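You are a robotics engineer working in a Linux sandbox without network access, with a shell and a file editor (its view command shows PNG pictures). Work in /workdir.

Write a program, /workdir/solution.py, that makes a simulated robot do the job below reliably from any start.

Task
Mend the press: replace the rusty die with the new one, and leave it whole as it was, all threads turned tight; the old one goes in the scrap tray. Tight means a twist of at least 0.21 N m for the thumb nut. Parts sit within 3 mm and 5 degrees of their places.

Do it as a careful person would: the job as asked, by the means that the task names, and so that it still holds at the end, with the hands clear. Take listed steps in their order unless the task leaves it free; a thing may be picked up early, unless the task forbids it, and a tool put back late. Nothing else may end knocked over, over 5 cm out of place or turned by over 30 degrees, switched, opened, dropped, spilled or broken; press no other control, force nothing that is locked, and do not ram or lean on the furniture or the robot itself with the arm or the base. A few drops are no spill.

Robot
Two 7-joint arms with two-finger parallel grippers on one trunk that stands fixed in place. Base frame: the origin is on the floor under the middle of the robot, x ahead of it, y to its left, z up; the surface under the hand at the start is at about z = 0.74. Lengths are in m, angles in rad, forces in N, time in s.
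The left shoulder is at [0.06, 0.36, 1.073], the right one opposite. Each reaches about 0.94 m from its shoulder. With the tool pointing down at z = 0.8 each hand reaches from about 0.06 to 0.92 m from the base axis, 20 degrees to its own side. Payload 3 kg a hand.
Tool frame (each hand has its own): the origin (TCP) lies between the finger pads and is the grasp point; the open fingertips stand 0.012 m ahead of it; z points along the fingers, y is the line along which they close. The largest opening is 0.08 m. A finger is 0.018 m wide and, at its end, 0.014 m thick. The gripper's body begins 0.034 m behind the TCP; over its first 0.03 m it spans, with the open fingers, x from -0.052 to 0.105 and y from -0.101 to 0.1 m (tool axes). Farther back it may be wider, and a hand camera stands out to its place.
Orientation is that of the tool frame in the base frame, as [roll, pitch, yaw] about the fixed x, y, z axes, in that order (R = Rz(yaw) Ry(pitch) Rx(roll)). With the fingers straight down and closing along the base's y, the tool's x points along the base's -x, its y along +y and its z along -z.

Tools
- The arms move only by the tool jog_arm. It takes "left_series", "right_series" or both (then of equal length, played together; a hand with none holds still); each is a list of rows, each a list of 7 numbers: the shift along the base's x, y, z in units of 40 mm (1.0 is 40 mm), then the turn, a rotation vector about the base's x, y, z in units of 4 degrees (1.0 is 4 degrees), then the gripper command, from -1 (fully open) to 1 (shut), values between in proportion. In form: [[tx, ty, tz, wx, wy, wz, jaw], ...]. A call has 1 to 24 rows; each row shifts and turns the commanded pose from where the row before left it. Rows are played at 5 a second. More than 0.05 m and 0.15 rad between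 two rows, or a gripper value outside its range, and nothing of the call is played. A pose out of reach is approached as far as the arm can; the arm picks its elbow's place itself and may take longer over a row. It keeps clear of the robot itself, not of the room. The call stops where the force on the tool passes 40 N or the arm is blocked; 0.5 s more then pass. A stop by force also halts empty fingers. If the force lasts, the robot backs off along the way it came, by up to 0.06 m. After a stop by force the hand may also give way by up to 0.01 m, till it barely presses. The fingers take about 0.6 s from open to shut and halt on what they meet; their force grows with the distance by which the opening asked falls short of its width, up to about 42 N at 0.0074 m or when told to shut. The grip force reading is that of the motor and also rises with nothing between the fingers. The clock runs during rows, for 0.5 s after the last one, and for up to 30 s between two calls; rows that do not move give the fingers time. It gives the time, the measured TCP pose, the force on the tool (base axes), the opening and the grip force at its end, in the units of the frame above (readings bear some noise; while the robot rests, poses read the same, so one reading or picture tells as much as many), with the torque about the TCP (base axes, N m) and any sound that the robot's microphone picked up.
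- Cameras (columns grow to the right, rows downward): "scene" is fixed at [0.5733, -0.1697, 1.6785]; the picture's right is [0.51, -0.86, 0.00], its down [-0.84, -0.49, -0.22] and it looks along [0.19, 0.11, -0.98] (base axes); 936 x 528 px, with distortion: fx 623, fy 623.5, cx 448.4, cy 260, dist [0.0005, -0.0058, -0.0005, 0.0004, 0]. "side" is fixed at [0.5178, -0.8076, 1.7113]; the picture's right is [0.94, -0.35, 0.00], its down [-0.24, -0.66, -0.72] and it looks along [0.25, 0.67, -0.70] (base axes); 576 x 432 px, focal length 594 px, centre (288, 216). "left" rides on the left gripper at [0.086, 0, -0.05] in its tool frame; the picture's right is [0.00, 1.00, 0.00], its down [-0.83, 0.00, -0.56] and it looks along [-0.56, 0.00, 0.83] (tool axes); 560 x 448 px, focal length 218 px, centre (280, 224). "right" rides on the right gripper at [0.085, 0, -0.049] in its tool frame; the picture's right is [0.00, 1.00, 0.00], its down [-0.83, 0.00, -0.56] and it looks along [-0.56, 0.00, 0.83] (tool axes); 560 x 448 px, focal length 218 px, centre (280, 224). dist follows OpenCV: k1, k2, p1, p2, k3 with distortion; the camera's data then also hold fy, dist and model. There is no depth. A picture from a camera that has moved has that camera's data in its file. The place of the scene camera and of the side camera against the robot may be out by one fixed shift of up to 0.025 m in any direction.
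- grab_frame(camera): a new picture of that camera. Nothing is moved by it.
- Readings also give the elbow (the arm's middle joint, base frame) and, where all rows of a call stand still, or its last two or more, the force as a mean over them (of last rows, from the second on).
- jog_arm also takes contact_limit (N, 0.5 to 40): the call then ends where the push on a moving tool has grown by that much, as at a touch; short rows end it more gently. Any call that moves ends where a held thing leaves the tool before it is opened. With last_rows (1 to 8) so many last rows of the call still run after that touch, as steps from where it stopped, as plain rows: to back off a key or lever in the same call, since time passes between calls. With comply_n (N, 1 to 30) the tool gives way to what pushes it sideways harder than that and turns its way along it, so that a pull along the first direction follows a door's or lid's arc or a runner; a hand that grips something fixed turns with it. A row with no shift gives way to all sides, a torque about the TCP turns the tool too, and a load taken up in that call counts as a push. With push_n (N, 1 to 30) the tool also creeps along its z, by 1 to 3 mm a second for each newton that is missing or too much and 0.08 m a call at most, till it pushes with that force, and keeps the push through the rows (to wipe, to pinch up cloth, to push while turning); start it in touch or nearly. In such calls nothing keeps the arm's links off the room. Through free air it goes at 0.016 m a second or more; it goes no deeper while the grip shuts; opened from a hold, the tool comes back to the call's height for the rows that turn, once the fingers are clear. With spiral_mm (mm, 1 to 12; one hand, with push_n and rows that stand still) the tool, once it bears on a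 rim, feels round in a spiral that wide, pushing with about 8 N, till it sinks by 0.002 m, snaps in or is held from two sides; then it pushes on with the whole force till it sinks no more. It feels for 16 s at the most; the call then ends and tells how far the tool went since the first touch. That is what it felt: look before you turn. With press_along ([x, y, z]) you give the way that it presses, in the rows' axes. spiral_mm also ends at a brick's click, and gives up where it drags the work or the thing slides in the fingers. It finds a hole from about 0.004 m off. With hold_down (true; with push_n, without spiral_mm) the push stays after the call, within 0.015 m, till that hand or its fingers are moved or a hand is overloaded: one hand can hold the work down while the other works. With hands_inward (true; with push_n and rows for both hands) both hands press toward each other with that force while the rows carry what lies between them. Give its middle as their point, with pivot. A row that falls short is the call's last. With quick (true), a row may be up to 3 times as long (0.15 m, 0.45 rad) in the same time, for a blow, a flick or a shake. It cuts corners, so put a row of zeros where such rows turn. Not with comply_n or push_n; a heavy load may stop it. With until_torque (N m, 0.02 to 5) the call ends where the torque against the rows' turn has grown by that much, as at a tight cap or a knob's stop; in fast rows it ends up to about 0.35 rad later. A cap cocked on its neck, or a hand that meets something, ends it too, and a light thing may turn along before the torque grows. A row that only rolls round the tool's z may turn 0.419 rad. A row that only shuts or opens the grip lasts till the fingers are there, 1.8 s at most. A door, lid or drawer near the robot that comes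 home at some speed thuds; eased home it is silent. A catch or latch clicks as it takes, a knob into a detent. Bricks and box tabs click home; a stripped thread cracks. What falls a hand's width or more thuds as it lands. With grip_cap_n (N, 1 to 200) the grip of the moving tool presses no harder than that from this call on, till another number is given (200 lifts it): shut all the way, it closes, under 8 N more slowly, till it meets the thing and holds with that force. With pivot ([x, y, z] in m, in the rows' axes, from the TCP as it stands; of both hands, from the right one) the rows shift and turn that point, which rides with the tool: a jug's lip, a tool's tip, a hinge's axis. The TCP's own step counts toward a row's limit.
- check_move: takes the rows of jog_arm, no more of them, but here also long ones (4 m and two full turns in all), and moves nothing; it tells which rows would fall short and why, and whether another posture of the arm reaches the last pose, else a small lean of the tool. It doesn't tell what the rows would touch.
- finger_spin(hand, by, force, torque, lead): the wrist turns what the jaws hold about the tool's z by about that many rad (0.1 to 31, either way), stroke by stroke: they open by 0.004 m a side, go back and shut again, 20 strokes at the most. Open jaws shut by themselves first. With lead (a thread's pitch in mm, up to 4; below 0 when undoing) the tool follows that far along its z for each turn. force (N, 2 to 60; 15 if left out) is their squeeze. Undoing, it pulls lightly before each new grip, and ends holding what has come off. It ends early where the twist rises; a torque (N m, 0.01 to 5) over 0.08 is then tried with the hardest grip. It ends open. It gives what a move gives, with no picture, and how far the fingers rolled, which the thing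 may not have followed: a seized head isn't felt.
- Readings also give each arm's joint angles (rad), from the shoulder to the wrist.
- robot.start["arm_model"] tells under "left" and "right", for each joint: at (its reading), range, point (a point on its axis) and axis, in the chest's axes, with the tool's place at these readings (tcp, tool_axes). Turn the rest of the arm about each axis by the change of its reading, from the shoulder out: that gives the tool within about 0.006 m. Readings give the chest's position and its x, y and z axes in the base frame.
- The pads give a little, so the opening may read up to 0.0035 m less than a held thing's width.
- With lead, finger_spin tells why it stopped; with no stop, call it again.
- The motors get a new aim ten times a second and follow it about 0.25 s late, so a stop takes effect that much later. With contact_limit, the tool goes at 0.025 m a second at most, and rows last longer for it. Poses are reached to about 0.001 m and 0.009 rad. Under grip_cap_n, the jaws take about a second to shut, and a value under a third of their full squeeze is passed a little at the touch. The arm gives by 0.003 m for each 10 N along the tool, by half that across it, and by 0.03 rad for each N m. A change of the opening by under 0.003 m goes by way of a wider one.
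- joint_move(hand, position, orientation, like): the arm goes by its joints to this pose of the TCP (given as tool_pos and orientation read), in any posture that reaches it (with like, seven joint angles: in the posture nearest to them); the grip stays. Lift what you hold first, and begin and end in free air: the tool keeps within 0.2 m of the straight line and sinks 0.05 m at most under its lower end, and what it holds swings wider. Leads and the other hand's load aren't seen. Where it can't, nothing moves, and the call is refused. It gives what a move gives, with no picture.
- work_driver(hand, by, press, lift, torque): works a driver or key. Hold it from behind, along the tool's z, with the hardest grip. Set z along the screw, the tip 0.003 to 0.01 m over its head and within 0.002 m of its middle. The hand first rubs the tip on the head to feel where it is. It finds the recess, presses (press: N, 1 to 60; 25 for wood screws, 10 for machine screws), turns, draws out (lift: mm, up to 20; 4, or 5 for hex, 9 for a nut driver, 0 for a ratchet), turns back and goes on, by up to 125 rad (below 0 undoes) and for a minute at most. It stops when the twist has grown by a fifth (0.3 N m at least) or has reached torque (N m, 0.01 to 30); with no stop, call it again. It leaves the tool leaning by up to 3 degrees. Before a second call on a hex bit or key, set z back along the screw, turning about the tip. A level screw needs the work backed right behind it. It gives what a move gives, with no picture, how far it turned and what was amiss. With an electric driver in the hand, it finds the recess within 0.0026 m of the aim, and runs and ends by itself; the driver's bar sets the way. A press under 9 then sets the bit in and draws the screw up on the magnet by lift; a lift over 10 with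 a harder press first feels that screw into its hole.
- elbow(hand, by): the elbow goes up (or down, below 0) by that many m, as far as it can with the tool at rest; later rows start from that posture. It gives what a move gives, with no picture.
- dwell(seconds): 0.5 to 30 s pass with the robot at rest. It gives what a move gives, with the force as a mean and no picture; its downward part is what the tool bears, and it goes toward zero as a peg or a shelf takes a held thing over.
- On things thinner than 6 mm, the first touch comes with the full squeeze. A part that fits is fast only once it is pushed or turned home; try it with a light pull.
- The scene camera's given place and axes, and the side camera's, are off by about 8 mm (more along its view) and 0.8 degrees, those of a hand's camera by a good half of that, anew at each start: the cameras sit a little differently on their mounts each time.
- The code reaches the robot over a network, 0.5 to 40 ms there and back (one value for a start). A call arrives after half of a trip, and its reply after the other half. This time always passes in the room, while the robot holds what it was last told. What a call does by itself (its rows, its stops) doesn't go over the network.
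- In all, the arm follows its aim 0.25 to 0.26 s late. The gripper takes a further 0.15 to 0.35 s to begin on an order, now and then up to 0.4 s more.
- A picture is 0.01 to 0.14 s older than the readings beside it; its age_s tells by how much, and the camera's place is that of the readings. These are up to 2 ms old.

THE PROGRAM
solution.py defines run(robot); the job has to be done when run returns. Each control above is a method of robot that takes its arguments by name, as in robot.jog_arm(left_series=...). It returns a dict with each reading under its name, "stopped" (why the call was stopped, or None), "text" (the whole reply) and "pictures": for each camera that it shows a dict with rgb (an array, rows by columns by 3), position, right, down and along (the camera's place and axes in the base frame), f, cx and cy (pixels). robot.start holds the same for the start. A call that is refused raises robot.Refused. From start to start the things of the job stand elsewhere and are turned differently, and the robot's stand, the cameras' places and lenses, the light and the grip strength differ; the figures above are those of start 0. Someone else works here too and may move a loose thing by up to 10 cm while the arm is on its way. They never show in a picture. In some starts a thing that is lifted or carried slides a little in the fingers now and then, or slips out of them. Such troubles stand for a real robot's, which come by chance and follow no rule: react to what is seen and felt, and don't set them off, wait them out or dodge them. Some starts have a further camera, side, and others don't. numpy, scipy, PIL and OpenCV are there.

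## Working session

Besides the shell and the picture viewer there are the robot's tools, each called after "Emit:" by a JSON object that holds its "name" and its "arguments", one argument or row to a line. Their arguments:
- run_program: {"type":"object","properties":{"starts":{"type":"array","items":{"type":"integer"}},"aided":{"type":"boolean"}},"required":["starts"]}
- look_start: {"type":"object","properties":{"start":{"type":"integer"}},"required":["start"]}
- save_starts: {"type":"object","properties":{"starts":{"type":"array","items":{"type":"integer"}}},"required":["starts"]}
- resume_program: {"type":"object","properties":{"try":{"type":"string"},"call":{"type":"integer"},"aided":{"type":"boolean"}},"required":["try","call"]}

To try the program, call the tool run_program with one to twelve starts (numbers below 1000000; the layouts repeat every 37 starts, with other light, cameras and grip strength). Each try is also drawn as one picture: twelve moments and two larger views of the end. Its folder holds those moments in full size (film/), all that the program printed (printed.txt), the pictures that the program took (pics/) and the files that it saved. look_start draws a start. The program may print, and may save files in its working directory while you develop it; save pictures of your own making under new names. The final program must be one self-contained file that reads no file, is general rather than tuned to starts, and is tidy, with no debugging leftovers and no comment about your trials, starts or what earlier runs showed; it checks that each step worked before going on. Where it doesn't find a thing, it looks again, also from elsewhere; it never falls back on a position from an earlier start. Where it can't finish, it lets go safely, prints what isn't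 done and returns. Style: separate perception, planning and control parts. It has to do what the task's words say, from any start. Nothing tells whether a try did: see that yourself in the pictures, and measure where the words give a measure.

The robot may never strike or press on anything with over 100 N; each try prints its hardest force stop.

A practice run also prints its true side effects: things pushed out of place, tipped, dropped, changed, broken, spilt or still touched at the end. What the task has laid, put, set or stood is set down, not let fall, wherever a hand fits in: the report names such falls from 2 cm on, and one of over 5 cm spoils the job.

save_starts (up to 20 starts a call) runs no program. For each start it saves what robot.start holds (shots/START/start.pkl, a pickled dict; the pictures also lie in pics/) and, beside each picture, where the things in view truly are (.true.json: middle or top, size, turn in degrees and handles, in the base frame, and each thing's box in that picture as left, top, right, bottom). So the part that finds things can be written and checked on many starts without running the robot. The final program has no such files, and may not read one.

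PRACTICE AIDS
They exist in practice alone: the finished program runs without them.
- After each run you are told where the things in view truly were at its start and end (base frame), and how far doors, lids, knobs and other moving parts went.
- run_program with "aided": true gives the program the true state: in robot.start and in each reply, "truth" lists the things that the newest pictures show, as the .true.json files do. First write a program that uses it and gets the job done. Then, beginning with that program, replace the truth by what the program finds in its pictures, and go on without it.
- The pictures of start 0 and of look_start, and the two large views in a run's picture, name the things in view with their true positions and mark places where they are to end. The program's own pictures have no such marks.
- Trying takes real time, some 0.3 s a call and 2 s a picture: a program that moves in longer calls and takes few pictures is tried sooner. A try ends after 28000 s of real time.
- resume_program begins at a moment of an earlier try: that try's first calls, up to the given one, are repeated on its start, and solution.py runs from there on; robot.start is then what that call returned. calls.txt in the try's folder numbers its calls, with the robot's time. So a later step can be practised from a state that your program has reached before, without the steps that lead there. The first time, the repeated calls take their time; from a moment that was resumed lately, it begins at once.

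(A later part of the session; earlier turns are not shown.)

```bash
cd /workdir; cat src/d_planning.py
```

```text
# ======================================================================================== planning

ROUGH_LEVEL = 0.74
HAND_CAMERA = Pose((0.085, 0, -0.05), turn('y', -34) @ turn('z', 90))
FINGER_GAP = 0.012          # by how much the fingers stand wider than a part when they pass it


class Bench:
    """What is known of the bench and the things on it."""

    def __init__(self):
        self.press, self.tray = Thing('press', BARE_PRESS), Thing('scrap tray', TRAY)
        self.block = Thing('kitting block', BLOCK)
        self.nuts, self.bridge, self.rusty_die, self.new_die = new_parts()
        self.level, self.surface = ROUGH_LEVEL, None

    def things(self, *without):
        every = [self.press, self.tray, self.block, *self.nuts, self.bridge, self.rusty_die, self.new_die]
        return [thing for thing in every if thing.pose is not None and thing not in without]

    def seat(self, part):
        return self.press.pose @ part.seat

    def engaged(self, part):
        """Whether a part sits in or on its place in the press, all the way home or not."""
        seat = self.seat(part)
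        return (np.linalg.norm((part.pose.p - seat.p)[:2]) < 0.005 and -0.005 < self.height(part) < 0.02
                and part.gap(part.pose, seat)[1] < 15)

    def height(self, part):
        """How high a part is over its seat."""
        return part.pose.p[2] - self.seat(part).p[2]

    def seated(self, part):
        distance, angle = part.gap(part.pose, self.seat(part))
        return part.sure and distance < 0.0025 and angle < (6 if part.shape is NUT else 3)

    def in_tray(self, part):
        return part.sure and TRAY_INSIDE.distance(self.tray.pose.inward(part.pose.p)) < 0

    def clear_of_press(self, part):
        points = part.pose.outward(part.shape.surface(0.006))
        return part.sure and np.any(np.abs(self.press.pose.inward(points)[:, :2]) > [0.052, 0.102], 1).all()

    def obstacles(self, *without):
        clouds = [thing.pose.outward(thing.shape.surface(0.004)) for thing in self.things(*without)]
        return Obstacles(np.vstack([*clouds, self.surface.clutter if self.surface else np.zeros((0, 3))]), self.level)


TRAY_INSIDE = Box(about(0.045), about(0.07), (0, 0.032))


def lowest_tip(tool, opening):
    return tool.outward(grid(about(0.009), about(opening / 2 + 0.014), [0.012]))[:, 2].min()


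class Obstacles:
    """Points on everything that a hand or a carried part must not touch, and the height of the bench."""
    FAR = 0.03

    def __init__(self, points, level):
        self.points, self.level = points[points[:, 2] > level + 0.003], level

    def gap(self, solids, pose, floor=True):
        """The least distance, up to FAR, between these solids in a pose and the obstacles."""
        low, high = np.min([s.low for s in solids], 0), np.max([s.high for s in solids], 0)
        local = pose.inward(self.points)
        local = local[((local > low - self.FAR) & (local < high + self.FAR)).all(1)]
        gap = min([self.FAR] + [solid.distance(local).min() for solid in solids if len(local)])
        if floor:
            lowest = min(np.minimum(s.low * pose.R[2], s.high * pose.R[2]).sum() for s in solids)
            gap = min(gap, pose.p[2] + lowest - self.level)
        return gap

    def hand_gap(self, tool, opening):
        """The room round the hand; the fingertips, which work close to the bench, only have to miss that."""
        solids = hand_shape(round(opening * 1000)).solids
        if lowest_tip(tool, opening) < self.level + 0.001:
            return -1.0
        return min(self.gap(solids[:6], tool, floor=False), self.gap(solids[6:], tool) - 0.002)


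class Reach:
    """Where one arm can put its tool, and how the tool gets from one pose to another within the wrist's range."""
    SHOULDER_TO_WRIST, WRIST_BEHIND, WRIST_ASIDE, HALF_ROLL = 0.714, 0.207, 0.088, 142

    def __init__(self, side):
        self.side, self.sign = side, 1 if side == 'left' else -1
        self.shoulder = np.array([0.06, 0.36 * self.sign, 1.073])
        self.home = Pose((0.62, 0.6 * self.sign, 0.99), DOWNWARD)

    def spare(self, tool):
        """How much farther the arm could stretch."""
        way = tool.p - self.WRIST_BEHIND * tool.R[:, 2] - self.shoulder
        along = way @ tool.R[:, 2]
        return self.SHOULDER_TO_WRIST - np.hypot(along, np.sqrt(way @ way - along ** 2) - self.WRIST_ASIDE)

    def middle_yaw(self, place):
        """The tool's yaw with the wrist in the middle of its range."""
        way = place - self.shoulder
        return np.degrees(np.arctan2(way[1], way[0])) - 45 * self.sign

    def attitude(self, tool):
        """The tool's lean, as a level rotation vector, and its yaw, counted within the wrist's range."""
        lean = least_turn(-UP, tool.R[:, 2])
        middle = self.middle_yaw(tool.p)
        yaw = middle + wrapped(Pose(R=lean.T @ tool.R @ DOWNWARD).yaw - middle)
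        return np.r_[Rotation.from_matrix(lean).as_rotvec(degrees=True)[:2], yaw]

    def allows(self, tool):
        return self.spare(tool) > 0 and abs(self.attitude(tool)[2] - self.middle_yaw(tool.p)) < self.HALF_ROLL

    def between(self, start, goal, step, angle):
        """Poses along the way, the goal included, at most a step and an angle apart."""
        a, b = self.attitude(start), self.attitude(goal)
        count = int(max(np.linalg.norm(goal.p - start.p) / step, np.linalg.norm(b - a) / angle)) + 1
        poses = []
        for share in np.arange(1, count + 1) / count:
            x, y, yaw = a + share * (b - a)
            lean = Rotation.from_rotvec([x, y, 0], degrees=True).as_matrix()
            poses.append(Pose(start.p + share * (goal.p - start.p), lean @ turn('z', yaw) @ DOWNWARD))
        return poses

    def effort(self, start, goal):
        """Roughly the seconds that the way takes."""
        return max(np.linalg.norm(goal.p - start.p) / 0.15,
                   np.linalg.norm(self.attitude(goal) - self.attitude(start)) / 40)


def tool_at(place, yaw, pitch=0.0):
    """A tool pose; with a pitch above 0 the camera is on the low side."""
    return Pose(place, turn('z', yaw) @ DOWNWARD @ turn('y', -pitch))


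def route(reach, start, goal, obstacles, opening, load=None):
    """Poses along a way that is no higher than the hand and its load (shape, pose) need to stay clear."""
    def clear(tool):
        if load is None:
            return obstacles.hand_gap(tool, opening) > 0.015
        return obstacles.hand_gap(tool, opening) > 0.008 and obstacles.gap(load[0].solids, tool @ load[1]) > 0.01

    lowest = obstacles.level + 0.055 + (0 if load is None else load[1].p[2] - load[0].low[2] - 0.012)
    first, last = (end.raised(max(0, lowest - end.p[2])) for end in (start, goal))
    way = [first] + reach.between(first, last, 0.025 if load else 0.035, 8)
    lifts = np.arange(0, 0.2, 0.01)
    needs = ndimage.maximum_filter1d([next((lift for lift in lifts if clear(tool.raised(lift))), lifts[-1])
                                      for tool in way], 3)
    needs = np.minimum(np.maximum.accumulate(needs), np.maximum.accumulate(needs[::-1])[::-1])
    return [tool.raised(need) for tool, need in zip(way, needs)] + [goal]


def viewpoint(target, distance, yaw, pitch):
    """The tool pose from which the hand's camera has the target in the middle of its picture."""
    R = tool_at(target, yaw, pitch).R
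    return Pose(target - R @ HAND_CAMERA.outward(UP * distance), R)


def viewpoints(reach, start, target, count, distances, pitches, obstacles, blockers=()):
    """Tool poses that show a target from well-spread directions, close by, and in an order that is quick to visit."""
    options = []
    for yaw, pitch in itertools.product(reach.middle_yaw(target) + np.arange(-135, 136, 15), pitches):
        for distance in distances:
            tool = viewpoint(target, distance, yaw, pitch)
            if reach.allows(tool) and obstacles.hand_gap(tool, 0.08) > 0.015:
                sight = np.linspace(target, tool.outward(HAND_CAMERA.p), 40)[5:]
                hidden = any(thing.shape.distance(thing.pose.inward(sight)).min() < 0.008 for thing in blockers)
                options.append((tool, 6 * distance + hidden))
                break
    chosen = []
    while options and len(chosen) < count:
        def cost(option):
            tool, penalty = option
            spread = min([np.linalg.norm(tool.R - other.R) + np.linalg.norm(tool.R[:, 2] - other.R[:, 2])
                          for other in chosen], default=0)
            return penalty + 0.08 * reach.effort(chosen[-1] if chosen else start, tool) - min(spread, 0.55 * count + 0.4)
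        best = min(options, key=cost)
        options.remove(best)
        chosen.append(best[0])
    tours = (chosen, *(sorted(chosen, key=lambda tool: way * reach.attitude(tool)[2]) for way in (1, -1)))
    return min(tours, key=lambda tour: sum(map(reach.effort, [start] + tour, tour)))


@dataclass
class Grasp:
    """Which arm takes a part by which grip, with the tool's pose given in the part's frame."""
    reach: Reach
    grip: Grip
    tool: Pose

    @property
    def opening(self):
        return self.grip.width + FINGER_GAP

    def way_in(self, pose):
        """The direction from the grasp back to where the fingers come from."""
        across = (pose.R @ self.tool.R)[:, 1]
        way = UP - across * across[2]
        return way / np.linalg.norm(way)

    def room(self, pose, obstacles):
        tool = pose @ self.tool
        if not self.reach.allows(tool):
            return -1.0
        room = obstacles.hand_gap(tool, self.opening)
        for back in (0.015, 0.03, 0.05) if room > 0 else ():
            room = min(room, obstacles.hand_gap(tool.shifted(self.way_in(pose) * back), self.opening))
        return room


def square_grasps(part, reach):
    """The grasps from straight above with which the part is taken out of the press and put into it."""
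    grasps = []
    for grip in part.grips if part.shape is NUT else part.grips[:1]:
        for across in (grip.across, -grip.across):
            R = np.column_stack([np.cross(across, -UP), across, -UP])
            toward_camera = 0.004 if part.shape is DIE else 0.0      # keeps the back of the hand off the stud
            grasps.append(Grasp(reach, grip, Pose(UP * (grip.height + grip.back) + R[:, 0] * toward_camera, R)))
    return grasps


def best_square_grasp(part, reach, start, obstacles):
    """The square grasp of an upright part with the most room and the least turning, if there is one."""
    if part.pose.tilt > 5:
        return None
    rooms = [(grasp, grasp.room(part.pose, obstacles)) for grasp in square_grasps(part, reach)]
    return max((option for option in rooms if option[1] > 0.002), default=(None,),
               key=lambda option: min(option[1], 0.015) - 0.002 * reach.effort(start, part.pose @ option[0].tool))[0]


PITCH_RANGE = (-45, 20)     # how far the tool can pitch close to the bench


def any_grasps(part, reaches):
    """All grasps of a part as it lies, with a cost that grows with their lean, their skew and the tilt they leave."""
    options = []
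    for rank, grip in enumerate(part.grips):
        level = part.pose.R @ grip.across
        if abs(level[2]) > 0.6:
            continue
        for across, pitch, twist, roll in itertools.product((level, -level), range(-50, 31, 5), (0, -15, 15),
                                                            (0, -12, 12, -22, 22)):
            side = np.cross(across, -UP) / np.linalg.norm(np.cross(across, UP))
            square = np.column_stack([side, across, np.cross(side, across)]) @ turn('y', -pitch)
            up = square.T @ part.like(part.pose, square @ DOWNWARD).R[:, 2]
            righting = np.degrees(np.arctan2(-up[0], -up[2]))
            left = abs(righting - np.clip(righting, *PITCH_RANGE)) + 2 * abs(np.degrees(np.arcsin(up[1])))
            R = square @ turn('x', roll) @ turn('z', twist)
            cost = (0.3 * abs(pitch) + 1.2 * abs(twist) + 1.5 * abs(roll) + 1.5 * left
                    + (0 if part.shape is NUT else 4 * rank))
            for share, aside in ((1, 0), (0.5, 0), (1, 0.006), (1, -0.006)):
                place = part.pose.outward(UP * grip.height) - R[:, 2] * grip.back * share + R[:, 0] * aside
                options += [(cost + 10 * (1 - share) + 2000 * abs(aside), reach, grip, Pose(place, R))
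                            for reach in reaches]
    return sorted(options, key=lambda option: option[0])


def was_tried(tool, tried):
    return any(np.linalg.norm(tool.R - other.R) < 0.35 and np.linalg.norm(tool.p - other.p) < 0.01 for other in tried)


def best_any_grasp(part, reaches, obstacles, tried):
    """The cheapest grasp that has room and differs from those tried in vain; the first arm is preferred."""
    best, lowest = None, np.inf
    own = Obstacles(part.pose.outward(part.shape.surface(0.003)), -1.0)
    for cost, reach, grip, tool in any_grasps(part, reaches):
        if cost >= lowest:
            break
        if reach.spare(tool) < 0 or was_tried(tool, tried):
            continue
        grasp = Grasp(reach, grip, part.pose.inverse() @ tool)
        room = grasp.room(part.pose, obstacles)
        cost += 1500 * max(0, 0.015 - room) + 500 * max(0, 0.01 - reach.spare(tool)) + 3 * reaches.index(reach)
        if room > 0.001 and cost < lowest and own.hand_gap(tool, grasp.opening) > 0:
            best, lowest = grasp, cost
    return best


def free_spots(part, bench, reaches, aim, avoided):
    """Places on the bare bench for a part, within reach of all these arms: roomy ones close to the aim first."""
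    places = grid(bench.press.pose.p[0] + np.arange(-0.17, 0.05, 0.01), np.arange(-0.55, 0.55, 0.01), [bench.level])
    half = part.shape.high[:2]
    footprint = places[:, None] + np.outer(spaced(-1, 1, 0.5) * (half[1] - half[0]), bench.press.pose.R[:, 1])
    taken = np.vstack([bench.obstacles(part).points, *avoided])[:, :2]
    room = np.minimum(cKDTree(taken).query(footprint[..., :2])[0], bench.surface.room_at(footprint)).min(1) - half[0]
    costs = np.linalg.norm(places[:, :2] - aim[:2], axis=1) - 6 * np.minimum(room, 0.055)
    return [places[k] for k in np.argsort(costs) if room[k] > 0.02
            and all(reach.spare(Pose(places[k], DOWNWARD)) > 0.015 for reach in reaches)][:40:4]


def placing(part, held, reach, start, spots, obstacles, opening, most_tilt):
    """The tool pose that stands the held part on one of the spots, as upright as the hand's room and reach allow."""
    up = part.like(held, DOWNWARD).R[:, 2]
    righting = np.degrees(np.arctan2(-up[0], -up[2]))
    pitches = [righting] * bool(abs(righting) < 50) + list(range(-50, 31, 5))
    own_yaw = reach.attitude(start)[2] - wrapped((start @ held).yaw, 180) * (part.shape is BRIDGE)
    options = [(3 * abs(wrapped(pitch - righting)) + 0.1 * abs(yaw) * (1 + 4 * (part.shape is BRIDGE)) + 3 * rank,
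                spot, own_yaw + yaw, pitch) for rank, spot in enumerate(spots) for yaw in range(-180, 180, 20)
               for pitch in pitches if abs(wrapped(pitch - righting)) < most_tilt]
    for _, spot, yaw, pitch in sorted(options, key=lambda option: option[0]):
        R = tool_at(spot, yaw, pitch).R @ held.R
        pose = Pose(spot - UP * (part.shape.surface(0.003) @ R[2]).min(), R)
        tool = pose @ held.inverse()
        short = max(0.0, spot[2] + 0.0012 - lowest_tip(tool, opening))      # the fingertips may come down first
        tool = tool.raised(short)
        if (short < 0.008 and reach.allows(tool) and obstacles.hand_gap(tool, opening) > 0.005
                and obstacles.gap(part.shape.solids, pose.raised(0.008), floor=False) > 0.006):
            return tool
    return None
```

```bash
cd /workdir; cat src/e_control.py
```

```text
# ========================================================================================= control

class Trouble(Exception):
    """A step did not go as planned; it can be tried again after a new look."""


class Stuck(Exception):
    """The job cannot be taken any further."""


class Body:
    """The robot with its latest readings, and how its cameras sit on their mounts."""

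    def __init__(self, robot):
        self.robot, self.readings = robot, robot.start
        self.mounts = {camera: Mount() for camera in ('left', 'right', 'scene', 'side')}

    def command(self, name, **arguments):
        try:
            self.readings = getattr(self.robot, name)(**arguments)
        except self.robot.Refused as refusal:
            raise Trouble(f'a move was refused: {refusal}') from refusal
        return self.readings['stopped']

    def view(self, camera, hand=None):
        """A new picture of a camera, or None if there is no such camera."""
        try:
            return View(self.robot.grab_frame(camera=camera)['pictures'][camera], self.mounts[camera], hand)
        except self.robot.Refused:
            return None


class Arm:
    """One arm: straight moves, touches, turns about the tool's axis, the fingers, and what they hold."""
    ROW_SHIFT, ROW_TURN, MOST_ROWS = 0.04, 4.0, 24
    EASY_POSTURE = [-0.4, 0.3, 0.0, 1.9, 0.0, 1.0, -0.4]

    def __init__(self, body, side):
        self.body, self.side, self.reach = body, side, Reach(side)
        self.asked = 0.08           # the opening asked of the fingers
        self.part = None            # the part in the fingers,
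        self.held = None            # its pose in the tool frame,
        self.width = None           # and the opening read when it was gripped

    def reading(self, name):
        return np.array(self.body.readings[f'{self.side}_{name}'])

    @property
    def tool(self):
        return Pose(self.reading('tool_pos') + self.body.mounts[self.side].carrier,
                    Rotation.from_euler('xyz', self.reading('orientation')).as_matrix())

    @property
    def yaw(self):
        return self.reach.attitude(self.tool)[2]

    @property
    def opening(self):
        return float(self.reading('opening'))

    @property
    def twisted(self):
        """Whether the shoulder has swung round toward the end of its range."""
        return abs(self.reading('joint angles')[0]) > 1.5

    def untwist(self):
        self.body.command('joint_move', hand=self.side, like=self.EASY_POSTURE,
                          position=self.reading('tool_pos').tolist(), orientation=self.reading('orientation').tolist())

    def view(self):
        return self.body.view(self.side, Thing('hand', hand_shape(round(self.opening * 1000)), self.tool))

    def row(self, shift=(0, 0, 0), degrees=(0, 0, 0)):
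        jaw = np.clip(1 - self.asked / 0.04, -1, 1)
        return [float(value) for value in (*np.divide(shift, self.ROW_SHIFT), *np.divide(degrees, self.ROW_TURN), jaw)]

    def play(self, rows, **options):
        """Plays rows and tells whether something stopped them; raises Trouble if the held part is lost."""
        stopped = None
        for first in range(0, len(rows), self.MOST_ROWS):
            series = {f'{self.side}_series': rows[first:first + self.MOST_ROWS]}
            stopped = self.body.command('jog_arm', **series, **options)
            if stopped:
                break
        if self.part and stopped and 'contact_limit' not in options:
            self.body.command('dwell', seconds=1.0)
        if self.part and self.opening < self.width - 0.008:
            part = self.let_go()
            raise Trouble(f'the {part.name} slipped out of the fingers')
        return bool(stopped)

    def rows_through(self, poses, step):
        """Rows from the tool's pose through these poses, with a rest at each sharp corner."""
        rows, last, heading = [], self.tool, np.zeros(3)
        for pose in poses:
            if pose is poses[-1] or self.reach.effort(last, pose) > 0.01:
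                rows += [self.row()] * bool(angle_between(heading, pose.p - last.p) > 50)
                heading = pose.p - last.p
                for tool in self.reach.between(last, pose, step, 8.1):
                    rows.append(self.row(tool.p - last.p, Rotation.from_matrix(tool.R @ last.R.T).as_rotvec(True)))
                    last = tool
        return rows

    def move(self, *poses, step=None):
        """Goes straight from pose to pose through free air."""
        if self.play(self.rows_through(poses, step or (0.03 if self.part else 0.045))):
            raise Trouble(f'the {self.side} arm was stopped on its way')

    def settle(self, goal, slack=0.0007):
        """Makes up for what the tool is short of a goal close by."""
        for _ in range(3):
            tool = self.tool
            if np.linalg.norm(tool.p - goal.p) < slack and np.linalg.norm(tool.R - goal.R) < 20 * slack:
                return
            self.move(goal, step=0.015)
        if np.linalg.norm(self.tool.p - goal.p) > 0.004:
            raise Trouble(f'the {self.side} arm does not reach its goal')

    def feel(self, goal, limit):
        """Goes slowly toward a goal and tells whether it touched something on the way."""
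        return self.play(self.rows_through([goal], 0.004), contact_limit=limit)

    def roll(self, degrees, rise=0.0, per_row=23.5, **options):
        """Turns the upright tool about its axis, anticlockwise seen from above, and tells whether it was stopped."""
        count = int(np.ceil(max(abs(degrees), 1) / per_row))
        return self.play([self.row(UP * rise / count, UP * degrees / count)] * count, **options)

    def push(self, force, spiral_mm=None):
        """Pushes along the tool, giving way to the sides or feeling round in a spiral."""
        if spiral_mm:
            self.play([self.row()] * 3, push_n=force, spiral_mm=spiral_mm)
        else:
            self.play([self.row()] * 12, push_n=force, comply_n=2)

    def spread(self, opening):
        self.asked = opening
        self.play([self.row()])

    def squeeze(self, force, width):
        """Shuts the fingers and checks that they meet something of this width."""
        self.asked = 0.0
        self.play([self.row()], grip_cap_n=force)
        if not -0.0055 < self.opening - width < 0.003:
            self.play([self.row()] * 3)
        if not -0.0055 < self.opening - width < 0.003:
            found = self.opening
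            self.spread(max(found, width) + FINGER_GAP)
            raise Trouble(f'the fingers shut to {found * 1000:.0f} mm, not to {width * 1000:.0f} mm')

    def take(self, part, grip, pose):
        """Notes that the fingers hold a part that lay in this pose; they have drawn it square and to their middle."""
        held = self.tool.inverse() @ pose
        across = held.R @ grip.across
        R = least_turn(across, np.copysign(np.eye(3)[1], across[1]) * [0, 1, 0]) @ held.R
        middle = held.outward(UP * grip.height) * [1, 0, 1]
        self.part, self.held, self.width = part, Pose(middle - R[:, 2] * grip.height, R), self.opening
        part.pose, part.sure = None, False

    def let_go(self):
        """Notes that the fingers no longer hold their part, and where they left it."""
        part, self.part = self.part, None
        part.pose = self.tool @ self.held
        return part

    def release(self):
        self.let_go()
        self.spread(self.width + FINGER_GAP + 0.002)
```

```bash
cd /workdir; sed -n 1,330p src/f_job.py
```

```text
# ========================================================================================= the job

GOOD_MATCH, FAIR_MATCH = 0.45, 0.33


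class Crew:
    """Both arms at the bench: only one at a time is out, and its ways lead over the things on the bench."""

    def __init__(self, robot):
        self.body, self.bench = Body(robot), Bench()
        self.arms = {side: Arm(self.body, side) for side in ('left', 'right')}

    def nearest_arm(self, place):
        return min(self.arms.values(), key=lambda arm: np.linalg.norm(place - arm.reach.shoulder))

    def other(self, arm):
        return self.arms['right' if arm.side == 'left' else 'left']

    def travel(self, arm, goal, opening=None):
        self.send_home(self.other(arm))
        if arm.twisted and not arm.part:
            self.send_home(arm)
            arm.untwist()
        self.follow_route(arm, goal, opening)

    def send_home(self, arm):
        if np.linalg.norm(arm.tool.p - arm.reach.home.p) > 0.02:
            self.follow_route(arm, arm.reach.home, 0.08)

    def follow_route(self, arm, goal, opening):
        load = (arm.part.shape, arm.held) if arm.part else None
        if opening and not load:
            arm.asked = opening
        widest = arm.opening if load else max(arm.opening, arm.asked)
        arm.move(*route(arm.reach, arm.tool, goal, self.bench.obstacles(), widest, load))


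class Lookout:
    """Takes the cameras to where they can see, and enters what they find in the model of the bench."""

    def __init__(self, crew):
        self.crew, self.bench, self.body = crew, crew.bench, crew.body

    def area(self, step, height=0.0, middle=(0.74, 0.0), half=(0.24, 0.55)):
        return grid(*(spaced(*about(h, m), step) for h, m in zip(half, middle)), [self.bench.level + height])

    def look_from(self, arm, tool):
        self.crew.travel(arm, tool, 0.08)
        return arm.view()

    def overview(self, shift=0.0):
        """Pictures of the whole bench by camera name: from each hand, and from the fixed cameras with the arms away."""
        views = {}
        for side, arm in self.crew.arms.items():
            target = np.array([0.79 - shift, arm.reach.sign * (0.14 + 2 * shift), self.bench.level])
            views[side] = self.look_from(arm, viewpoint(target, 0.36, -500 * shift * arm.reach.sign, -12))
            self.crew.send_home(arm)
        views.update({camera: self.body.view(camera) for camera in ('scene', 'side')})
        return {camera: view for camera, view in views.items() if view}

    def survey(self):
        """Finds the press, learns from it how the cameras sit, then finds the other things and the free room."""
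        for shift in (0.0, 0.05, 0.09):
            views = self.overview(shift)
            if self.find_press(views) and self.measure_press(views) and self.find_tray(list(views.values())):
                self.map_bench(views)
                return
        raise Stuck('the press or the scrap tray is not to be seen')

    def find_press(self, views):
        for view in views.values():
            view.cover([])
            places = tinted(view, self.area(0.006, 0.02), is_dark, 0.03) - UP * 0.02
            match = len(places) and find_level(WHOLE_PRESS, [view], places, yawed(np.eye(3), 5, 180), 0.006)
            if match and match.score > 1.1 * GOOD_MATCH:
                self.place_press(match.pose)
                return True
        return False

    def place_press(self, pose):
        bench = self.bench
        bench.press.pose, bench.level = pose, pose.p[2]
        for part in (*bench.nuts, bench.bridge, bench.rusty_die):
            part.pose, part.sure = bench.seat(part), True

    def measure_press(self, overviews):
        """Views the press from all round with each hand, which gives its exact pose and the cameras' mounts."""
        bench, rough = self.bench, self.bench.press.pose
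        views = list(overviews.items())
        for side, arm in self.crew.arms.items():
            tour = viewpoints(arm.reach, arm.tool, rough.p + UP * 0.04, 4, np.arange(0.17, 0.33, 0.02),
                              (-30, 0, 20), Obstacles(self.room_to_look(rough), bench.level))
            views += [(side, self.look_from(arm, tool)) for tool in tour]
        places = self.area(0.004, 0, rough.p[:2], (0.044, 0.044))
        matches = [find_level(WHOLE_PRESS, [view], places, yawed(rough.R, 2, 10), 0.004, ALL_WAYS) for _, view in views]
        sightings = [(camera, view, match.pose) for (camera, view), match in zip(views, matches)
                     if match.score > GOOD_MATCH]
        if min(sum(camera == side for camera, _, _ in sightings) for side in self.crew.arms) < 3:
            return False
        pose, mounts, misfit = calibrate(sightings, rough)
        if misfit > 1.0:
            return False
        self.body.mounts.update(mounts)
        for camera, view in views:
            view.eye = self.body.mounts[camera].correct(view.reported)
        self.place_press(pose)
        return True

    @staticmethod
    def room_to_look(press):
        """Obstacles to assume before the bench is mapped: the press, low things round it and tall ones behind."""
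        low = grid(spaced(-0.15, 0.2, 0.01), spaced(-0.4, 0.4, 0.01), [0.05]) + press.p
        tall = grid([0.19], spaced(-0.4, 0.4, 0.01), spaced(0.05, 0.25, 0.01)) + press.p
        return np.vstack([press.outward(WHOLE_PRESS.surface(0.004)) + UP * 0.01, low, tall])

    def find_by_tint(self, thing, views, test, radius):
        """Seeks a level thing of one colour and tells whether it was found."""
        for view in views:
            view.cover(self.bench.things(thing))
        places = np.unique(np.vstack([tinted(view, self.area(0.005), test, radius) for view in views]), axis=0)
        match = len(places) and find_level(thing.shape, views, places, yawed(np.eye(3), 6, 180), 0.005)
        if match and match.score > GOOD_MATCH:
            thing.pose = match.pose
            return True
        return False

    def find_tray(self, views):
        return self.find_by_tint(self.bench.tray, views, is_red, 0.035)

    def map_bench(self, views):
        bench = self.bench
        from_above = [view for camera, view in views.items() if camera != 'side']
        self.find_by_tint(bench.block, from_above, is_dark, 0.028)
        bench.surface = Surface(from_above, bench.press.pose, bench.things())
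        leads = self.leads(bench.new_die, from_above)
        bench.new_die.pose = leads[0] if leads else None

    def leads(self, part, views):
        """The likeliest poses of a part anywhere on the bench."""
        matches = recognise(part, views, self.bench.things(part), self.bench.surface, self.area(0.004, 0.015), count=2)
        return [match.pose for match in matches if match.score > 0.6 * FAIR_MATCH]

    def locate(self, part):
        """Makes sure of a part's pose: close by where it was last known, and failing that all over the bench."""
        if part.sure or (part.pose is not None and self.close_in(part, part.pose.p)):
            return
        for shift in (0.0, 0.05, 0.09):
            views = [view for camera, view in self.overview(shift).items() if camera != 'side']
            if any(self.close_in(part, lead.p) for lead in self.leads(part, views)):
                return
        raise Stuck(f'the {part.name} is not to be seen')

    def close_in(self, part, place):
        """Seeks a part round a place in close views from several sides, and tells whether it was found."""
        bench = self.bench
        others, obstacles = bench.things(part), bench.obstacles()
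        lifts = np.arange(0, 0.011, 0.002) if part.shape is NUT else (0, 0.008)
        seats = [bench.seat(part).raised(lift) for lift in lifts]
        for count in (2, 3, 5):
            arm = self.crew.nearest_arm(place)
            place = np.r_[place[:2], min(place[2], bench.level + 0.04)]
            distances = np.arange(0.19 if part.shape is BRIDGE else 0.14, 0.34, 0.02)
            tour = viewpoints(arm.reach, arm.tool, place, count, distances, (-20, 0, 15), obstacles, others)
            views = [self.look_from(arm, tool) for tool in tour]
            places = self.area(0.004, 0.015, place[:2], (0.12, 0.12))
            matches = recognise(part, views, others, bench.surface, places, seats)
            if not matches or matches[0].score < FAIR_MATCH:
                return False
            best = matches[0]
            if np.linalg.norm((best.pose.p - place)[:2]) < 0.02 * count + 0.01 and (
                    best.score > max(GOOD_MATCH, 1.1 * best.rival) if count < 5 else best.score > 0.9 * GOOD_MATCH):
                part.pose, part.sure = part.like(best.pose, bench.press.pose.R), True
                return True
            place = best.pose.p
        return False

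    def confirm(self, arm, part):
        """Tells from one picture whether a part is still about as it was known, and sharpens its pose."""
        view = arm.view()
        view.cover(self.bench.things(part))
        pose = refine(part.shape, part.pose, [view], ON_A_PLANE)
        distance, angle = part.gap(pose, part.pose)
        part.sure = rated(part.shape, pose, [view]).score > 0.9 * GOOD_MATCH and distance < 0.005 and angle < 6
        if part.sure:
            part.pose = part.like(pose, part.pose.R)
        return part.sure

    def confirm_seat(self, arm, part):
        """Looks whether a part that the hand has just left is home; in doubt, from more sides."""
        part.pose = self.bench.seat(part)
        if not (self.confirm(arm, part) and self.bench.seated(part)):
            part.sure = False
            self.locate(part)

    def confirm_tray(self, arm):
        """Checks in one picture that the tray is where it was known; if not, seeks it."""
        view, tray = arm.view(), self.bench.tray
        view.cover(self.bench.things(tray) + [Thing('load', arm.part.shape, arm.tool @ arm.held)])
        pose = refine(TRAY, tray.pose, [view], ON_A_PLANE, (8, 6, 4, 3, 2, 2))
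        if agreement(TRAY, pose, [view]) > GOOD_MATCH and np.linalg.norm(pose.p - tray.pose.p) < 0.008:
            return True
        self.crew.travel(arm, viewpoint(tray.pose.p, 0.3, arm.reach.middle_yaw(tray.pose.p) + 45 * arm.reach.sign, 0))
        if not self.find_tray([arm.view()]):
            raise Trouble('the scrap tray is not where it was')
        return False

    def check_hold(self, arm):
        """Looks how the part sits in the fingers, and tells whether it has slid."""
        match = find_held(arm.part, arm.view(), arm.held)
        if match.score < FAIR_MATCH:
            return False
        distance, angle = arm.part.gap(match.pose, arm.held)
        arm.held = match.pose
        return distance > 0.002 or angle > 2


class Handler:
    """Picks parts up and sets them down on the bench or in the tray."""
    CARRYING_GRIP = 40

    def __init__(self, crew, lookout):
        self.crew, self.bench, self.lookout = crew, crew.bench, lookout
        self.vain_grasps, self.taken_spots = [], []

    def straddle(self, arm, tool, way_in=UP):
        """Brings the open fingers down on either side of a part."""
        above = tool.shifted(way_in * 0.028)
        arm.settle(above, 0.0012)
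        if arm.feel(tool, 5) and np.linalg.norm(arm.tool.p - tool.p) > 0.003:
            arm.move(above)
            raise Trouble('the hand met something on its way to a grasp')
        arm.settle(tool, 0.001)

    def pick(self, part, grasp):
        arm = self.crew.arms[grasp.reach.side]
        way_in = grasp.way_in(part.pose)
        self.crew.travel(arm, (part.pose @ grasp.tool).shifted(way_in * 0.05), grasp.opening)
        if not self.bench.seated(part) and not self.lookout.confirm(arm, part):
            raise Trouble(f'the {part.name} is not where it was')
        tool, part.sure = part.pose @ grasp.tool, False
        self.vain_grasps.append(tool)
        self.straddle(arm, tool, way_in)
        arm.squeeze(self.CARRYING_GRIP, grasp.grip.width)
        self.vain_grasps.pop()
        clear = 0.058 if part.shape is BRIDGE and self.bench.engaged(part) else 0.03
        arm.take(part, grasp.grip, part.pose)
        arm.move(arm.tool.raised(clear), step=0.008)
        return arm

    def set_down(self, arm, spots, most_tilt=180, check=None):
        """Stands the held part on one of the spots, lets go once it is felt to bear, and tells whether that was done."""
        part, obstacles = arm.part, self.bench.obstacles()
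        for hold_seen in (False, True):
            tool = placing(part, arm.held, arm.reach, arm.tool, spots, obstacles, arm.width + 0.014, most_tilt)
            if tool is None:
                return False
            self.crew.travel(arm, tool.raised(0.03))
            if not hold_seen and check and not check(arm):
                return False
            if hold_seen or not self.lookout.check_hold(arm):
                break
        arm.move(tool.raised(0.012), step=0.01)
        if not arm.feel(tool.raised(-0.03), 3) or arm.tool.p[2] > tool.p[2] + 0.008:
            self.taken_spots.append(tool.p)
            raise Trouble(f'the {part.name} did not meet the bench at its height')
        as_planned = abs(arm.tool.p[2] - tool.p[2]) < 0.003
        arm.release()
        arm.move(arm.tool.raised(0.045), step=0.015)
        part.pose = part.like(part.pose, self.bench.press.pose.R)
        if as_planned and part.pose.tilt < 4:
            part.pose = Pose(np.r_[part.pose.p[:2], spots[0][2] - part.shape.low[2]], turn('z', part.pose.yaw))
            part.sure = True
        return True

    def park(self, arm, next_arm=None):
        """Sets the held part down in front of the press: out of the way, or where the next arm can take it."""
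        press, part = self.bench.press.pose.p, arm.part
        if next_arm in (None, arm):
            aside = {NUT: 0.2, BRIDGE: 0.08, DIE: 0.0}[part.shape]
            aim, reaches = np.array([press[0] - 0.13, arm.tool.p[1] + arm.reach.sign * aside]), [arm.reach]
        else:
            aim, reaches = np.array([press[0] - 0.13, 0.0]), [arm.reach, next_arm.reach]
        if not self.set_down(arm, free_spots(part, self.bench, reaches, aim, self.taken_spots)):
            raise Trouble(f'there is no room to set the {part.name} down')

    def square_grasp(self, part, arm):
        grasp = best_square_grasp(part, arm.reach, arm.tool, self.bench.obstacles(part))
        return None if grasp is None or was_tried(part.pose @ grasp.tool, self.vain_grasps) else grasp

    def any_grasp(self, part, arm):
        """The best grasp of a part as it lies, by this arm or else by the other."""
        reaches = [arm.reach, self.crew.other(arm).reach]
        grasp = best_any_grasp(part, reaches, self.bench.obstacles(part), self.vain_grasps)
        if grasp is None and not self.vain_grasps:
            raise Stuck(f'the {part.name} lies where no hand can take it')
        if grasp is None:
            self.vain_grasps, part.sure = [], False
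            raise Trouble(f'no grasp of the {part.name} has worked')
        return grasp

    def lift(self, part, arm):
        """Picks a part up, if possible squarely and with this arm, and gives the arm that has it."""
        return self.pick(part, self.square_grasp(part, arm) or self.square_grasp(part, self.crew.other(arm))
                         or self.any_grasp(part, arm))

    def discard(self, part):
        """Sets a part down in the scrap tray, or where the arm that reaches the tray can take it."""
        tray = self.bench.tray
        arm = self.lift(part, self.crew.nearest_arm(tray.pose.p))
        for _ in range(2):
            spots = list(tray.pose.outward(grid([0, -0.02, 0.02], [0, -0.035, 0.035], [0.004])))
            most_tilt = 180 if arm is self.crew.nearest_arm(tray.pose.p) else 12
            if self.set_down(arm, spots, most_tilt, self.lookout.confirm_tray):
                self.lookout.confirm(arm, part)
                return
        self.park(arm, self.crew.nearest_arm(tray.pose.p))

    def fetch(self, part, arm):
        """Gets a part into this arm's fingers with a square grasp, if need be after standing it up nearer by."""
        for _ in range(5):
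            self.lookout.locate(part)
            grasp = self.square_grasp(part, arm)
            if grasp:
                self.pick(part, grasp)
                return
            self.park(self.pick(part, self.any_grasp(part, arm)), arm)
        raise Trouble(f'the {part.name} does not come to stand upright')

    def recover(self):
```

```bash
cd /workdir; sed -n 331,800p src/f_job.py; cat dev/hook.py
```

```text
        """After trouble: sets down what the hands hold, and lifts them out of the work."""
        for arm in self.crew.arms.values():
            if arm.tool.p[2] > self.bench.level + 0.2 and not arm.part:
                continue
            if not arm.part and arm.asked == 0:
                arm.spread(max(arm.opening, arm.width or 0) + FINGER_GAP)
            arm.move(arm.tool.raised(0.06 if arm.part else 0.04), step=0.01)
            if arm.part:
                self.park(arm)


class Fitter:
    """Puts parts into the press, and turns the nuts off and on."""
    STROKE, TURNING_GRIP, TIGHTENING_GRIP, TIGHT = 280, 20, 32, 0.21
    NUT_OPENING, TURNING_BACK, THREAD_START = 0.041, 0.007, 0.009

    def __init__(self, crew, lookout, handler):
        self.crew, self.bench, self.lookout, self.handler = crew, crew.bench, lookout, handler

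    def arm_for(self, part):
        return self.crew.nearest_arm(self.bench.seat(part).p)

    def line_up(self, arm, height):
        """Holds the part square at a height over its seat and gives the tool's pose with the part seated."""
        part, seat = arm.part, self.bench.seat(arm.part)
        yaws = range(-180, 180, 10) if part.shape is NUT else (0, 180)
        seats = [Pose(seat.p, seat.R @ turn('z', yaw)) for yaw in yaws]
        seats = [seat for seat in seats if arm.reach.allows(seat @ arm.held.inverse())]
        if not seats:
            raise Trouble(f'the arm cannot bring the {part.name} to its seat as it is held')
        seat = min(seats, key=lambda seat: arm.reach.effort(arm.tool, seat @ arm.held.inverse()))
        self.crew.travel(arm, (seat @ arm.held.inverse()).raised(height))
        slid = self.lookout.check_hold(arm)
        tool = seat @ arm.held.inverse()
        if slid and (angle_between(tool.R[:, 2], -UP) > 12 or not arm.reach.allows(tool)
                     or self.bench.obstacles().hand_gap(tool, arm.width + 0.008) < 0.0005):
            raise Trouble(f'the {part.name} has slid too far in the fingers')
        return tool

    def insert(self, arm, tool, entry, force, caught):
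        """Lowers the held part from its entry height and pushes it home; caught higher up, it feels its way in."""
        def short():
            return arm.tool.p[2] - tool.p[2]

        arm.settle(tool.raised(entry))
        touched = arm.feel(tool.raised(-0.012), 0.8 * force)
        for spiral_mm, slack in ((None, 0.003), (4, caught), (None, caught)):
            if short() > slack:
                arm.push(force, spiral_mm)
        if short() > caught or not touched:
            raise Trouble(f'the {arm.part.name} does not go into its place')

    def fit(self, part):
        """Puts the die into its pocket or the bridge on its posts, and looks that it is seated."""
        arm = self.arm_for(part)
        self.handler.fetch(part, arm)
        hover, entry, caught = (0.06, 0.058, 0.012) if part.shape is BRIDGE else (0.07, 0.016, 0.0055)
        self.insert(arm, self.line_up(arm, hover), entry, 10, caught)
        arm.release()
        arm.move(arm.tool.raised(0.075), step=0.015)
        self.lookout.confirm_seat(arm, part)

    def nut_tool(self, arm, nut, height, end):
        """The tool's pose on a nut at a height over its seat, at the one or the other end of the wrist's stroke."""
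        place = self.bench.seat(nut).p + UP * (height + self.TURNING_BACK)
        return tool_at(place, arm.reach.middle_yaw(place) + end * self.STROKE / 2)

    def reach_for_nut(self, arm, tool):
        self.crew.travel(arm, tool.raised(0.04), self.NUT_OPENING)
        self.handler.straddle(arm, tool)

    def regrip(self, arm, tool, force):
        if arm.asked != self.NUT_OPENING:
            arm.spread(self.NUT_OPENING)
        back = arm.reach.attitude(tool)[2] - arm.yaw
        if abs(back) > 5:
            arm.roll(back)
        arm.settle(tool, 0.0012)
        arm.squeeze(force, NUT_WIDTH)

    @staticmethod
    def comes_away(arm):
        """Pulls lightly at the gripped nut and tells whether it follows."""
        before = arm.tool.p[2]
        arm.play([arm.row(UP * 0.003)])
        if arm.tool.p[2] - before > 0.0018:
            return True
        arm.play([arm.row(UP * -0.003)])
        return False

    def unscrew(self, nut):
        """Turns a nut off its stud and parks it."""
        arm = self.arm_for(nut)
        height, nut.sure = max(0.0, self.bench.height(nut)), False
        self.reach_for_nut(arm, self.nut_tool(arm, nut, height, -1))
        lead = THREAD_PITCH * self.STROKE / 360
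        for stroke in range(14):
            self.regrip(arm, self.nut_tool(arm, nut, height, -1), self.TURNING_GRIP if stroke else self.TIGHTENING_GRIP)
            if arm.roll(self.STROKE, lead, quick=True):
                raise Trouble(f'the {nut.name} does not turn')
            height = min(height + lead, self.THREAD_START)
            if height > 0.005 and self.comes_away(arm):
                break
        else:
            raise Trouble(f'the {nut.name} does not come off')
        arm.squeeze(self.handler.CARRYING_GRIP, NUT_WIDTH)
        arm.take(nut, nut.grips[0], Pose(arm.tool.p - UP * self.TURNING_BACK, arm.tool.R @ DOWNWARD @ turn('z', 90)))
        arm.move(arm.tool.raised(0.02), step=0.006)
        self.handler.park(arm)

    def put_on_stud(self, nut):
        arm = self.arm_for(nut)
        self.handler.fetch(nut, arm)
        self.insert(arm, self.line_up(arm, 0.024).raised(self.THREAD_START), 0.012, 5, 0.0045)
        arm.let_go()
        arm.spread(self.NUT_OPENING)
        nut.pose = self.bench.seat(nut).raised(min(self.bench.height(nut), self.THREAD_START))

    def run_down(self, arm, nut):
        """Turns a nut down its stud until it resists, and gives how high over its seat it should then be."""
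        height = max(0.0, self.bench.height(nut))
        lead = THREAD_PITCH * self.STROKE / 360
        for stroke in range(14):
            self.regrip(arm, self.nut_tool(arm, nut, height, 1), self.TURNING_GRIP)
            if height > self.THREAD_START - 0.002:
                arm.play([arm.row(UP * -0.0008)])
            before = arm.yaw
            stopped = arm.roll(-self.STROKE, -lead, quick=True, until_torque=0.12)
            height = max(0.0, height - THREAD_PITCH * (before - arm.yaw) / 360)
            if stopped:
                return height
            if stroke == 1 and self.comes_away(arm):
                raise Trouble(f'the thread of the {nut.name} does not catch')
        raise Trouble(f'the {nut.name} does not come to bear')

    def tighten(self, arm, nut):
        """Turns a seated nut on until the pads slip on it, and checks the twist that it has taken."""
        for force in (self.TIGHTENING_GRIP, 1.4 * self.TIGHTENING_GRIP):
            self.regrip(arm, self.nut_tool(arm, nut, 0, 1), force)
            twists = []
            while len(twists) < 8 and not arm.roll(-16, per_row=4):
                twists.append(arm.reading('ft_torque')[2])
            if sum(twist > 1.25 * self.TIGHT for twist in twists) >= 2:
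                return
        raise Trouble(f'the {nut.name} does not take the twist')

    def screw_on(self, nut):
        """Puts a nut on its stud, runs it down, tightens it and looks that it is seated."""
        arm = self.arm_for(nut)
        self.lookout.locate(nut)
        if self.bench.engaged(nut):
            self.reach_for_nut(arm, self.nut_tool(arm, nut, max(0.0, self.bench.height(nut)), 1))
        else:
            self.put_on_stud(nut)
        nut.sure = False
        if self.run_down(arm, nut) > 0.0025:
            self.handler.recover()
            self.lookout.locate(nut)
            if not self.bench.seated(nut):
                self.unscrew(nut)
                raise Trouble(f'the {nut.name} bound on its thread')
            self.reach_for_nut(arm, self.nut_tool(arm, nut, 0, 1))
        self.tighten(arm, nut)
        arm.spread(self.NUT_OPENING)
        arm.move(arm.tool.raised(0.05), step=0.015)
        self.lookout.confirm_seat(arm, nut)


class Job:
    """The stages of the repair, each repeated from a new look until it is seen to be done."""
    TRIES = 12

    def __init__(self, robot):
        self.crew = Crew(robot)
        self.bench, self.lookout = self.crew.bench, Lookout(self.crew)
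        self.handler = Handler(self.crew, self.lookout)
        self.fitter = Fitter(self.crew, self.lookout, self.handler)

    def stages(self):
        bench, bind = self.bench, functools.partial
        return [('survey the bench', self.survey),
                *((f'take the {nut.name} off', bind(self.take_off, nut)) for nut in bench.nuts),
                ('take the bridge off', bind(self.take_off, bench.bridge)),
                ('put the rusty die in the scrap tray', self.scrap),
                ('fit the new die', bind(self.put_back, bench.new_die)),
                ('put the bridge back', bind(self.put_back, bench.bridge)),
                *((f'screw the {nut.name} on tight', bind(self.fasten, nut)) for nut in bench.nuts)]

    def survey(self):
        self.lookout.survey()
        return True

    def take_off(self, part):
        self.lookout.locate(part)
        if part.shape is NUT and self.bench.engaged(part):
            self.fitter.unscrew(part)
        elif not self.bench.clear_of_press(part):
            self.handler.park(self.handler.lift(part, self.fitter.arm_for(part)))
        return self.bench.clear_of_press(part)

    def scrap(self):
        die = self.bench.rusty_die
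        self.lookout.locate(die)
        if not self.bench.in_tray(die):
            self.handler.discard(die)
        return self.bench.in_tray(die)

    def put_back(self, part):
        self.lookout.locate(part)
        if not self.bench.seated(part):
            self.fitter.fit(part)
        return self.bench.seated(part)

    def fasten(self, nut):
        self.fitter.screw_on(nut)
        return self.bench.seated(nut)

    def achieve(self, stage):
        for _ in range(self.TRIES):
            try:
                if stage():
                    return
            except Trouble as trouble:
                print(f'Trouble: {trouble}.')
                self.recover()
        raise Stuck('the same stage went wrong again and again')

    def recover(self):
        for _ in range(3):
            try:
                return self.handler.recover()
            except Trouble as trouble:
                print(f'Trouble: {trouble}.')
        raise Stuck('the hands do not come free')

    def withdraw(self):
        """Lowers what a hand still holds until it bears, lets go of it, and takes both hands away."""
        for arm in self.crew.arms.values():
            try:
                if arm.part:
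                    arm.feel(arm.tool.raised(self.bench.level - arm.tool.p[2]), 3)
                    arm.release()
                self.crew.send_home(arm)
            except Trouble as trouble:
                print(f'Trouble: {trouble}.')

    def run(self):
        stages = self.stages()
        try:
            while stages:
                self.achieve(stages[0][1])
                stages.pop(0)
            print('Done: the new die is in, both nuts are tight, and the rusty die is in the scrap tray.')
        except Stuck as reason:
            print(f'Stopped, because {reason}. Not done: {"; ".join(name for name, _ in stages)}.')
        self.withdraw()


def run(robot):
    Job(robot).run()


# ---------------------------------------------------------------- development logging (not shipped)
import time as _time, pickle as _pickle, traceback as _tb, os as _os
np.set_printoptions(precision=4, suppress=True, linewidth=170)
_S = dict(n=0, truth={}, body=None, dump=0, all=[])
_LOG = open('log.txt', 'w', buffering=1)
def _log(*a):
    b = _S['body']; print('[%d %.0fs]' % (_S['n'], b.readings['t'] if b else 0), *a, file=_LOG)
_print = print
def print(*a, **k):
    _print(*a, **k)
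    if 'file' not in k: _log('PRINT', *a)
def _note(r):
    t = r.get('truth')
    if t is not None and r.get('pictures'):
        _S['all'] = t['things'] if isinstance(t, dict) else t
class _Proxy:
    def __init__(s, r): s._r = r; s.start = r.start; s.Refused = r.Refused; _note(r.start)
    def __getattr__(s, name):
        def call(**k):
            r = getattr(s._r, name)(**k); _S['n'] += 1; _note(r)
            ex = [l for l in r['text'].split('\n') if l and not l.startswith(('left_', 'right_', 'chest', 't:', 'right joints', 'left joints'))]
            if name != 'grab_frame':
                side = 'left' if 'left_series' in k else k.get('hand', 'right')
                opts = {a: b for a, b in k.items() if 'series' not in a}
                _print('[%d %.1f]' % (_S['n'], r['t']), name, side[0], len(k.get(side + '_series', [])), opts or '', r[side + '_tool_pos'], r[side + '_ft_force'], r[side + '_ft_torque'], r[side + '_opening'], r[side + '_finger_force'], 'q', ' '.join('%.1f' % q for q in r[side + '_joint angles']), ' | '.join(ex)[:330], file=_CALLS)
                if (r['stopped'] and 'contact_limit' not in k and 'until_torque' not in k) or any(w in r['text'] for w in ('out of reach', 'thud', 'crack', 'left the')): _log('  NOTE', name, opts, ' | '.join(ex)[:260])
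            return r
        return call
_CALLS = open('moves.txt', 'w', buffering=1)
def _err(thing, pose):
    name = {'bridge': 'punch bridge'}.get(thing.name, 'thumb nut' if 'nut' in thing.name else thing.name)
    c = [x for x in _S['all'] if x['name'] == name]
    if pose is None: return 'none'
    mid = pose.outward((thing.shape.low + thing.shape.high) / 2)
    s = '%s yaw %.1f tilt %.1f' % (mid, pose.yaw, pose.tilt)
    if not c: return s
    x = min(c, key=lambda x: np.linalg.norm(mid - x['centre']))
    return s + ' ERR %s yaw %.1f (true tilt %s)' % (((mid - x['centre']) * 1000).round(1), wrapped(pose.yaw - x['yaw'] - 90, 180) if 'nut' not in name else 0, x['tilt'])
def _wrap(owner, name, show, dump=False):
    space = globals() if owner is None else None
    f = space[name] if space else getattr(owner, name)
    def g(*a, **k):
        t = _time.time(); r = f(*a, **k)
        _log(name, show(r, *a, **k), '(%.1fs)' % (_time.time() - t) if _time.time() - t > 0.5 and owner is None else '')
        return r
    if space: space[name] = g
    else: setattr(owner, name, g)
_vi = View.__init__
def _view_init(s, picture, mount, hand=None):
    _vi(s, picture, mount, hand); s.n = _S['n']
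    rec = dict(n=s.n, mount=(mount.own.p, mount.own.R, mount.carrier), hand=None if hand is None else (hand.pose.p, hand.pose.R, hand.shape.solids[3].low[1] * 2), truth=_S['all'])
    _pickle.dump(rec, open('v%04d.pkl' % s.n, 'wb'))
View.__init__ = _view_init
def _dump(kind, part, views, others, **extra):
    _S['dump'] += 1
    _pickle.dump(dict(kind=kind, part=part.name, views=[(v.n, v.eye.p, v.eye.R) for v in views], others=[(t.name, t.pose.p, t.pose.R) for t in others], truth=_S['all'], **extra), open('q%04d_%s.pkl' % (_S['n'], kind), 'wb'))
    return ''
_wrap(None, 'recognise', lambda r, part, views, others, surface, places, seats=(), count=1: _dump('rec', part, views, others, level=surface.level, places=places.astype('f4'), seats=[(s.p, s.R) for s in seats], count=count) + '%s %s ' % (part.name, [v.n for v in views]) + ' ; '.join('%.2f/%.2f %s' % (m.score, m.rival, _err(part, m.pose)) for m in r))
_wrap(None, 'find_held', lambda r, part, view, held: _dump('held', part, [view], [], held=(held.p, held.R)) + '%s %.2f d %s ang %.1f %s' % (part.name, r.score, ((r.pose.p - held.p) * 1000).round(1), part.gap(r.pose, held)[1], _err(part, view.hand.pose @ r.pose)))
_wrap(None, 'calibrate', lambda r, sightings, press: 'n %d press %s yaw %.2f misfit %.2f ' % (len(sightings), r[0].p, r[0].yaw, r[2]) + ' '.join('%s %s %s %s' % (c, (m.own.p * 1000).round(1), Rotation.from_matrix(m.own.R).as_rotvec(True).round(1), (m.carrier * 1000).round(1)) for c, m in r[1].items()))
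_wrap(None, 'find_level', lambda r, shape, views, places, *a, **k: '%s %s n %d %.2f %s %.1f' % ({WHOLE_PRESS: 'press', TRAY: 'tray', BLOCK: 'block'}[shape], [v.n for v in views], len(places), r.score, r.pose.p, r.pose.yaw))
_wrap(None, 'best_any_grasp', lambda r, part, reaches, obstacles, tried: None if r is None else '%s %s w %.3f att %s room %.4f spare %.3f' % (part.name, r.reach.side, r.grip.width, r.reach.attitude(part.pose @ r.tool).round(), r.room(part.pose, obstacles), r.reach.spare(part.pose @ r.tool)))
_wrap(None, 'placing', lambda r, part, held, reach, *a: None if r is None else '%s %s att %s tilt %.0f' % (part.name, r.p, reach.attitude(r).round(), part.like(r @ held, np.eye(3)).tilt))
_cf = Lookout.confirm
def _confirm(s, arm, part):
    global rated
    _ag, before = rated, part.pose
    def ag(shape, pose, views):
        m = _ag(shape, pose, views); d, a = part.gap(pose, before)
        _dump('confirm', part, views, s.bench.things(part), pose=(before.p, before.R), level=s.bench.level)
        _log('confirm', part.name, '%.2f gap %.1f mm %.1f deg' % (m.score, d * 1000, a), _err(part, pose)); return m
    rated = ag
    try: return _cf(s, arm, part)
    finally: rated = _ag
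Lookout.confirm = _confirm
_ach = Job.achieve
def _achieve(s, stage):
    _log('=====', getattr(stage, 'func', stage).__name__, [a.name for a in getattr(stage, 'args', [])], 'real %.0f' % (_time.time() - _S['t0']))
    _pickle.dump(_state(s), open('state%04d.pkl' % _S['n'], 'wb'))
    return _ach(s, stage)
Job.achieve = _achieve
def _state(job):
    b = job.bench
    return dict(mounts={c: (m.own.p, m.own.R, m.carrier) for c, m in job.crew.body.mounts.items()}, level=b.level, surface=None if b.surface is None else b.surface.__dict__,
                things={t.name: (t.pose.p, t.pose.R, getattr(t, 'sure', None)) for t in b.things()}, asked={k: a.asked for k, a in job.crew.arms.items()})
def _restore(job, st):
    b = job.bench; b.level = st['level']; job.crew.body.mounts.update({c: Mount(Pose(*m[:2]), *m[2:]) for c, m in st['mounts'].items()})
    b.surface = Surface.__new__(Surface); b.surface.__dict__.update(st['surface']); b.surface.level = b.level
    for t in [b.press, b.tray, b.block, *b.nuts, b.bridge, b.rusty_die, b.new_die]:
        if t.name in st['things']: p, R, t.sure = st['things'][t.name]; t.pose = Pose(p, R)
    for k, a in job.crew.arms.items(): a.asked = st['asked'][k]
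def run(robot):
    _S['t0'] = _time.time()
    job = Job(_Proxy(robot)); _S['body'] = job.crew.body
    if RESUME: _restore(job, _pickle.load(open(RESUME, 'rb')))
    if STAGES:
        st = job.stages(); job.stages = lambda: [st[i] for i in STAGES]
    try: (EXPERIMENT or Job.run)(job)
    except Exception: _log(_tb.format_exc()); _print(_tb.format_exc()[-700:])
    _log('END real %.0f' % (_time.time() - _S['t0']))
RESUME = STAGES = EXPERIMENT = None
```

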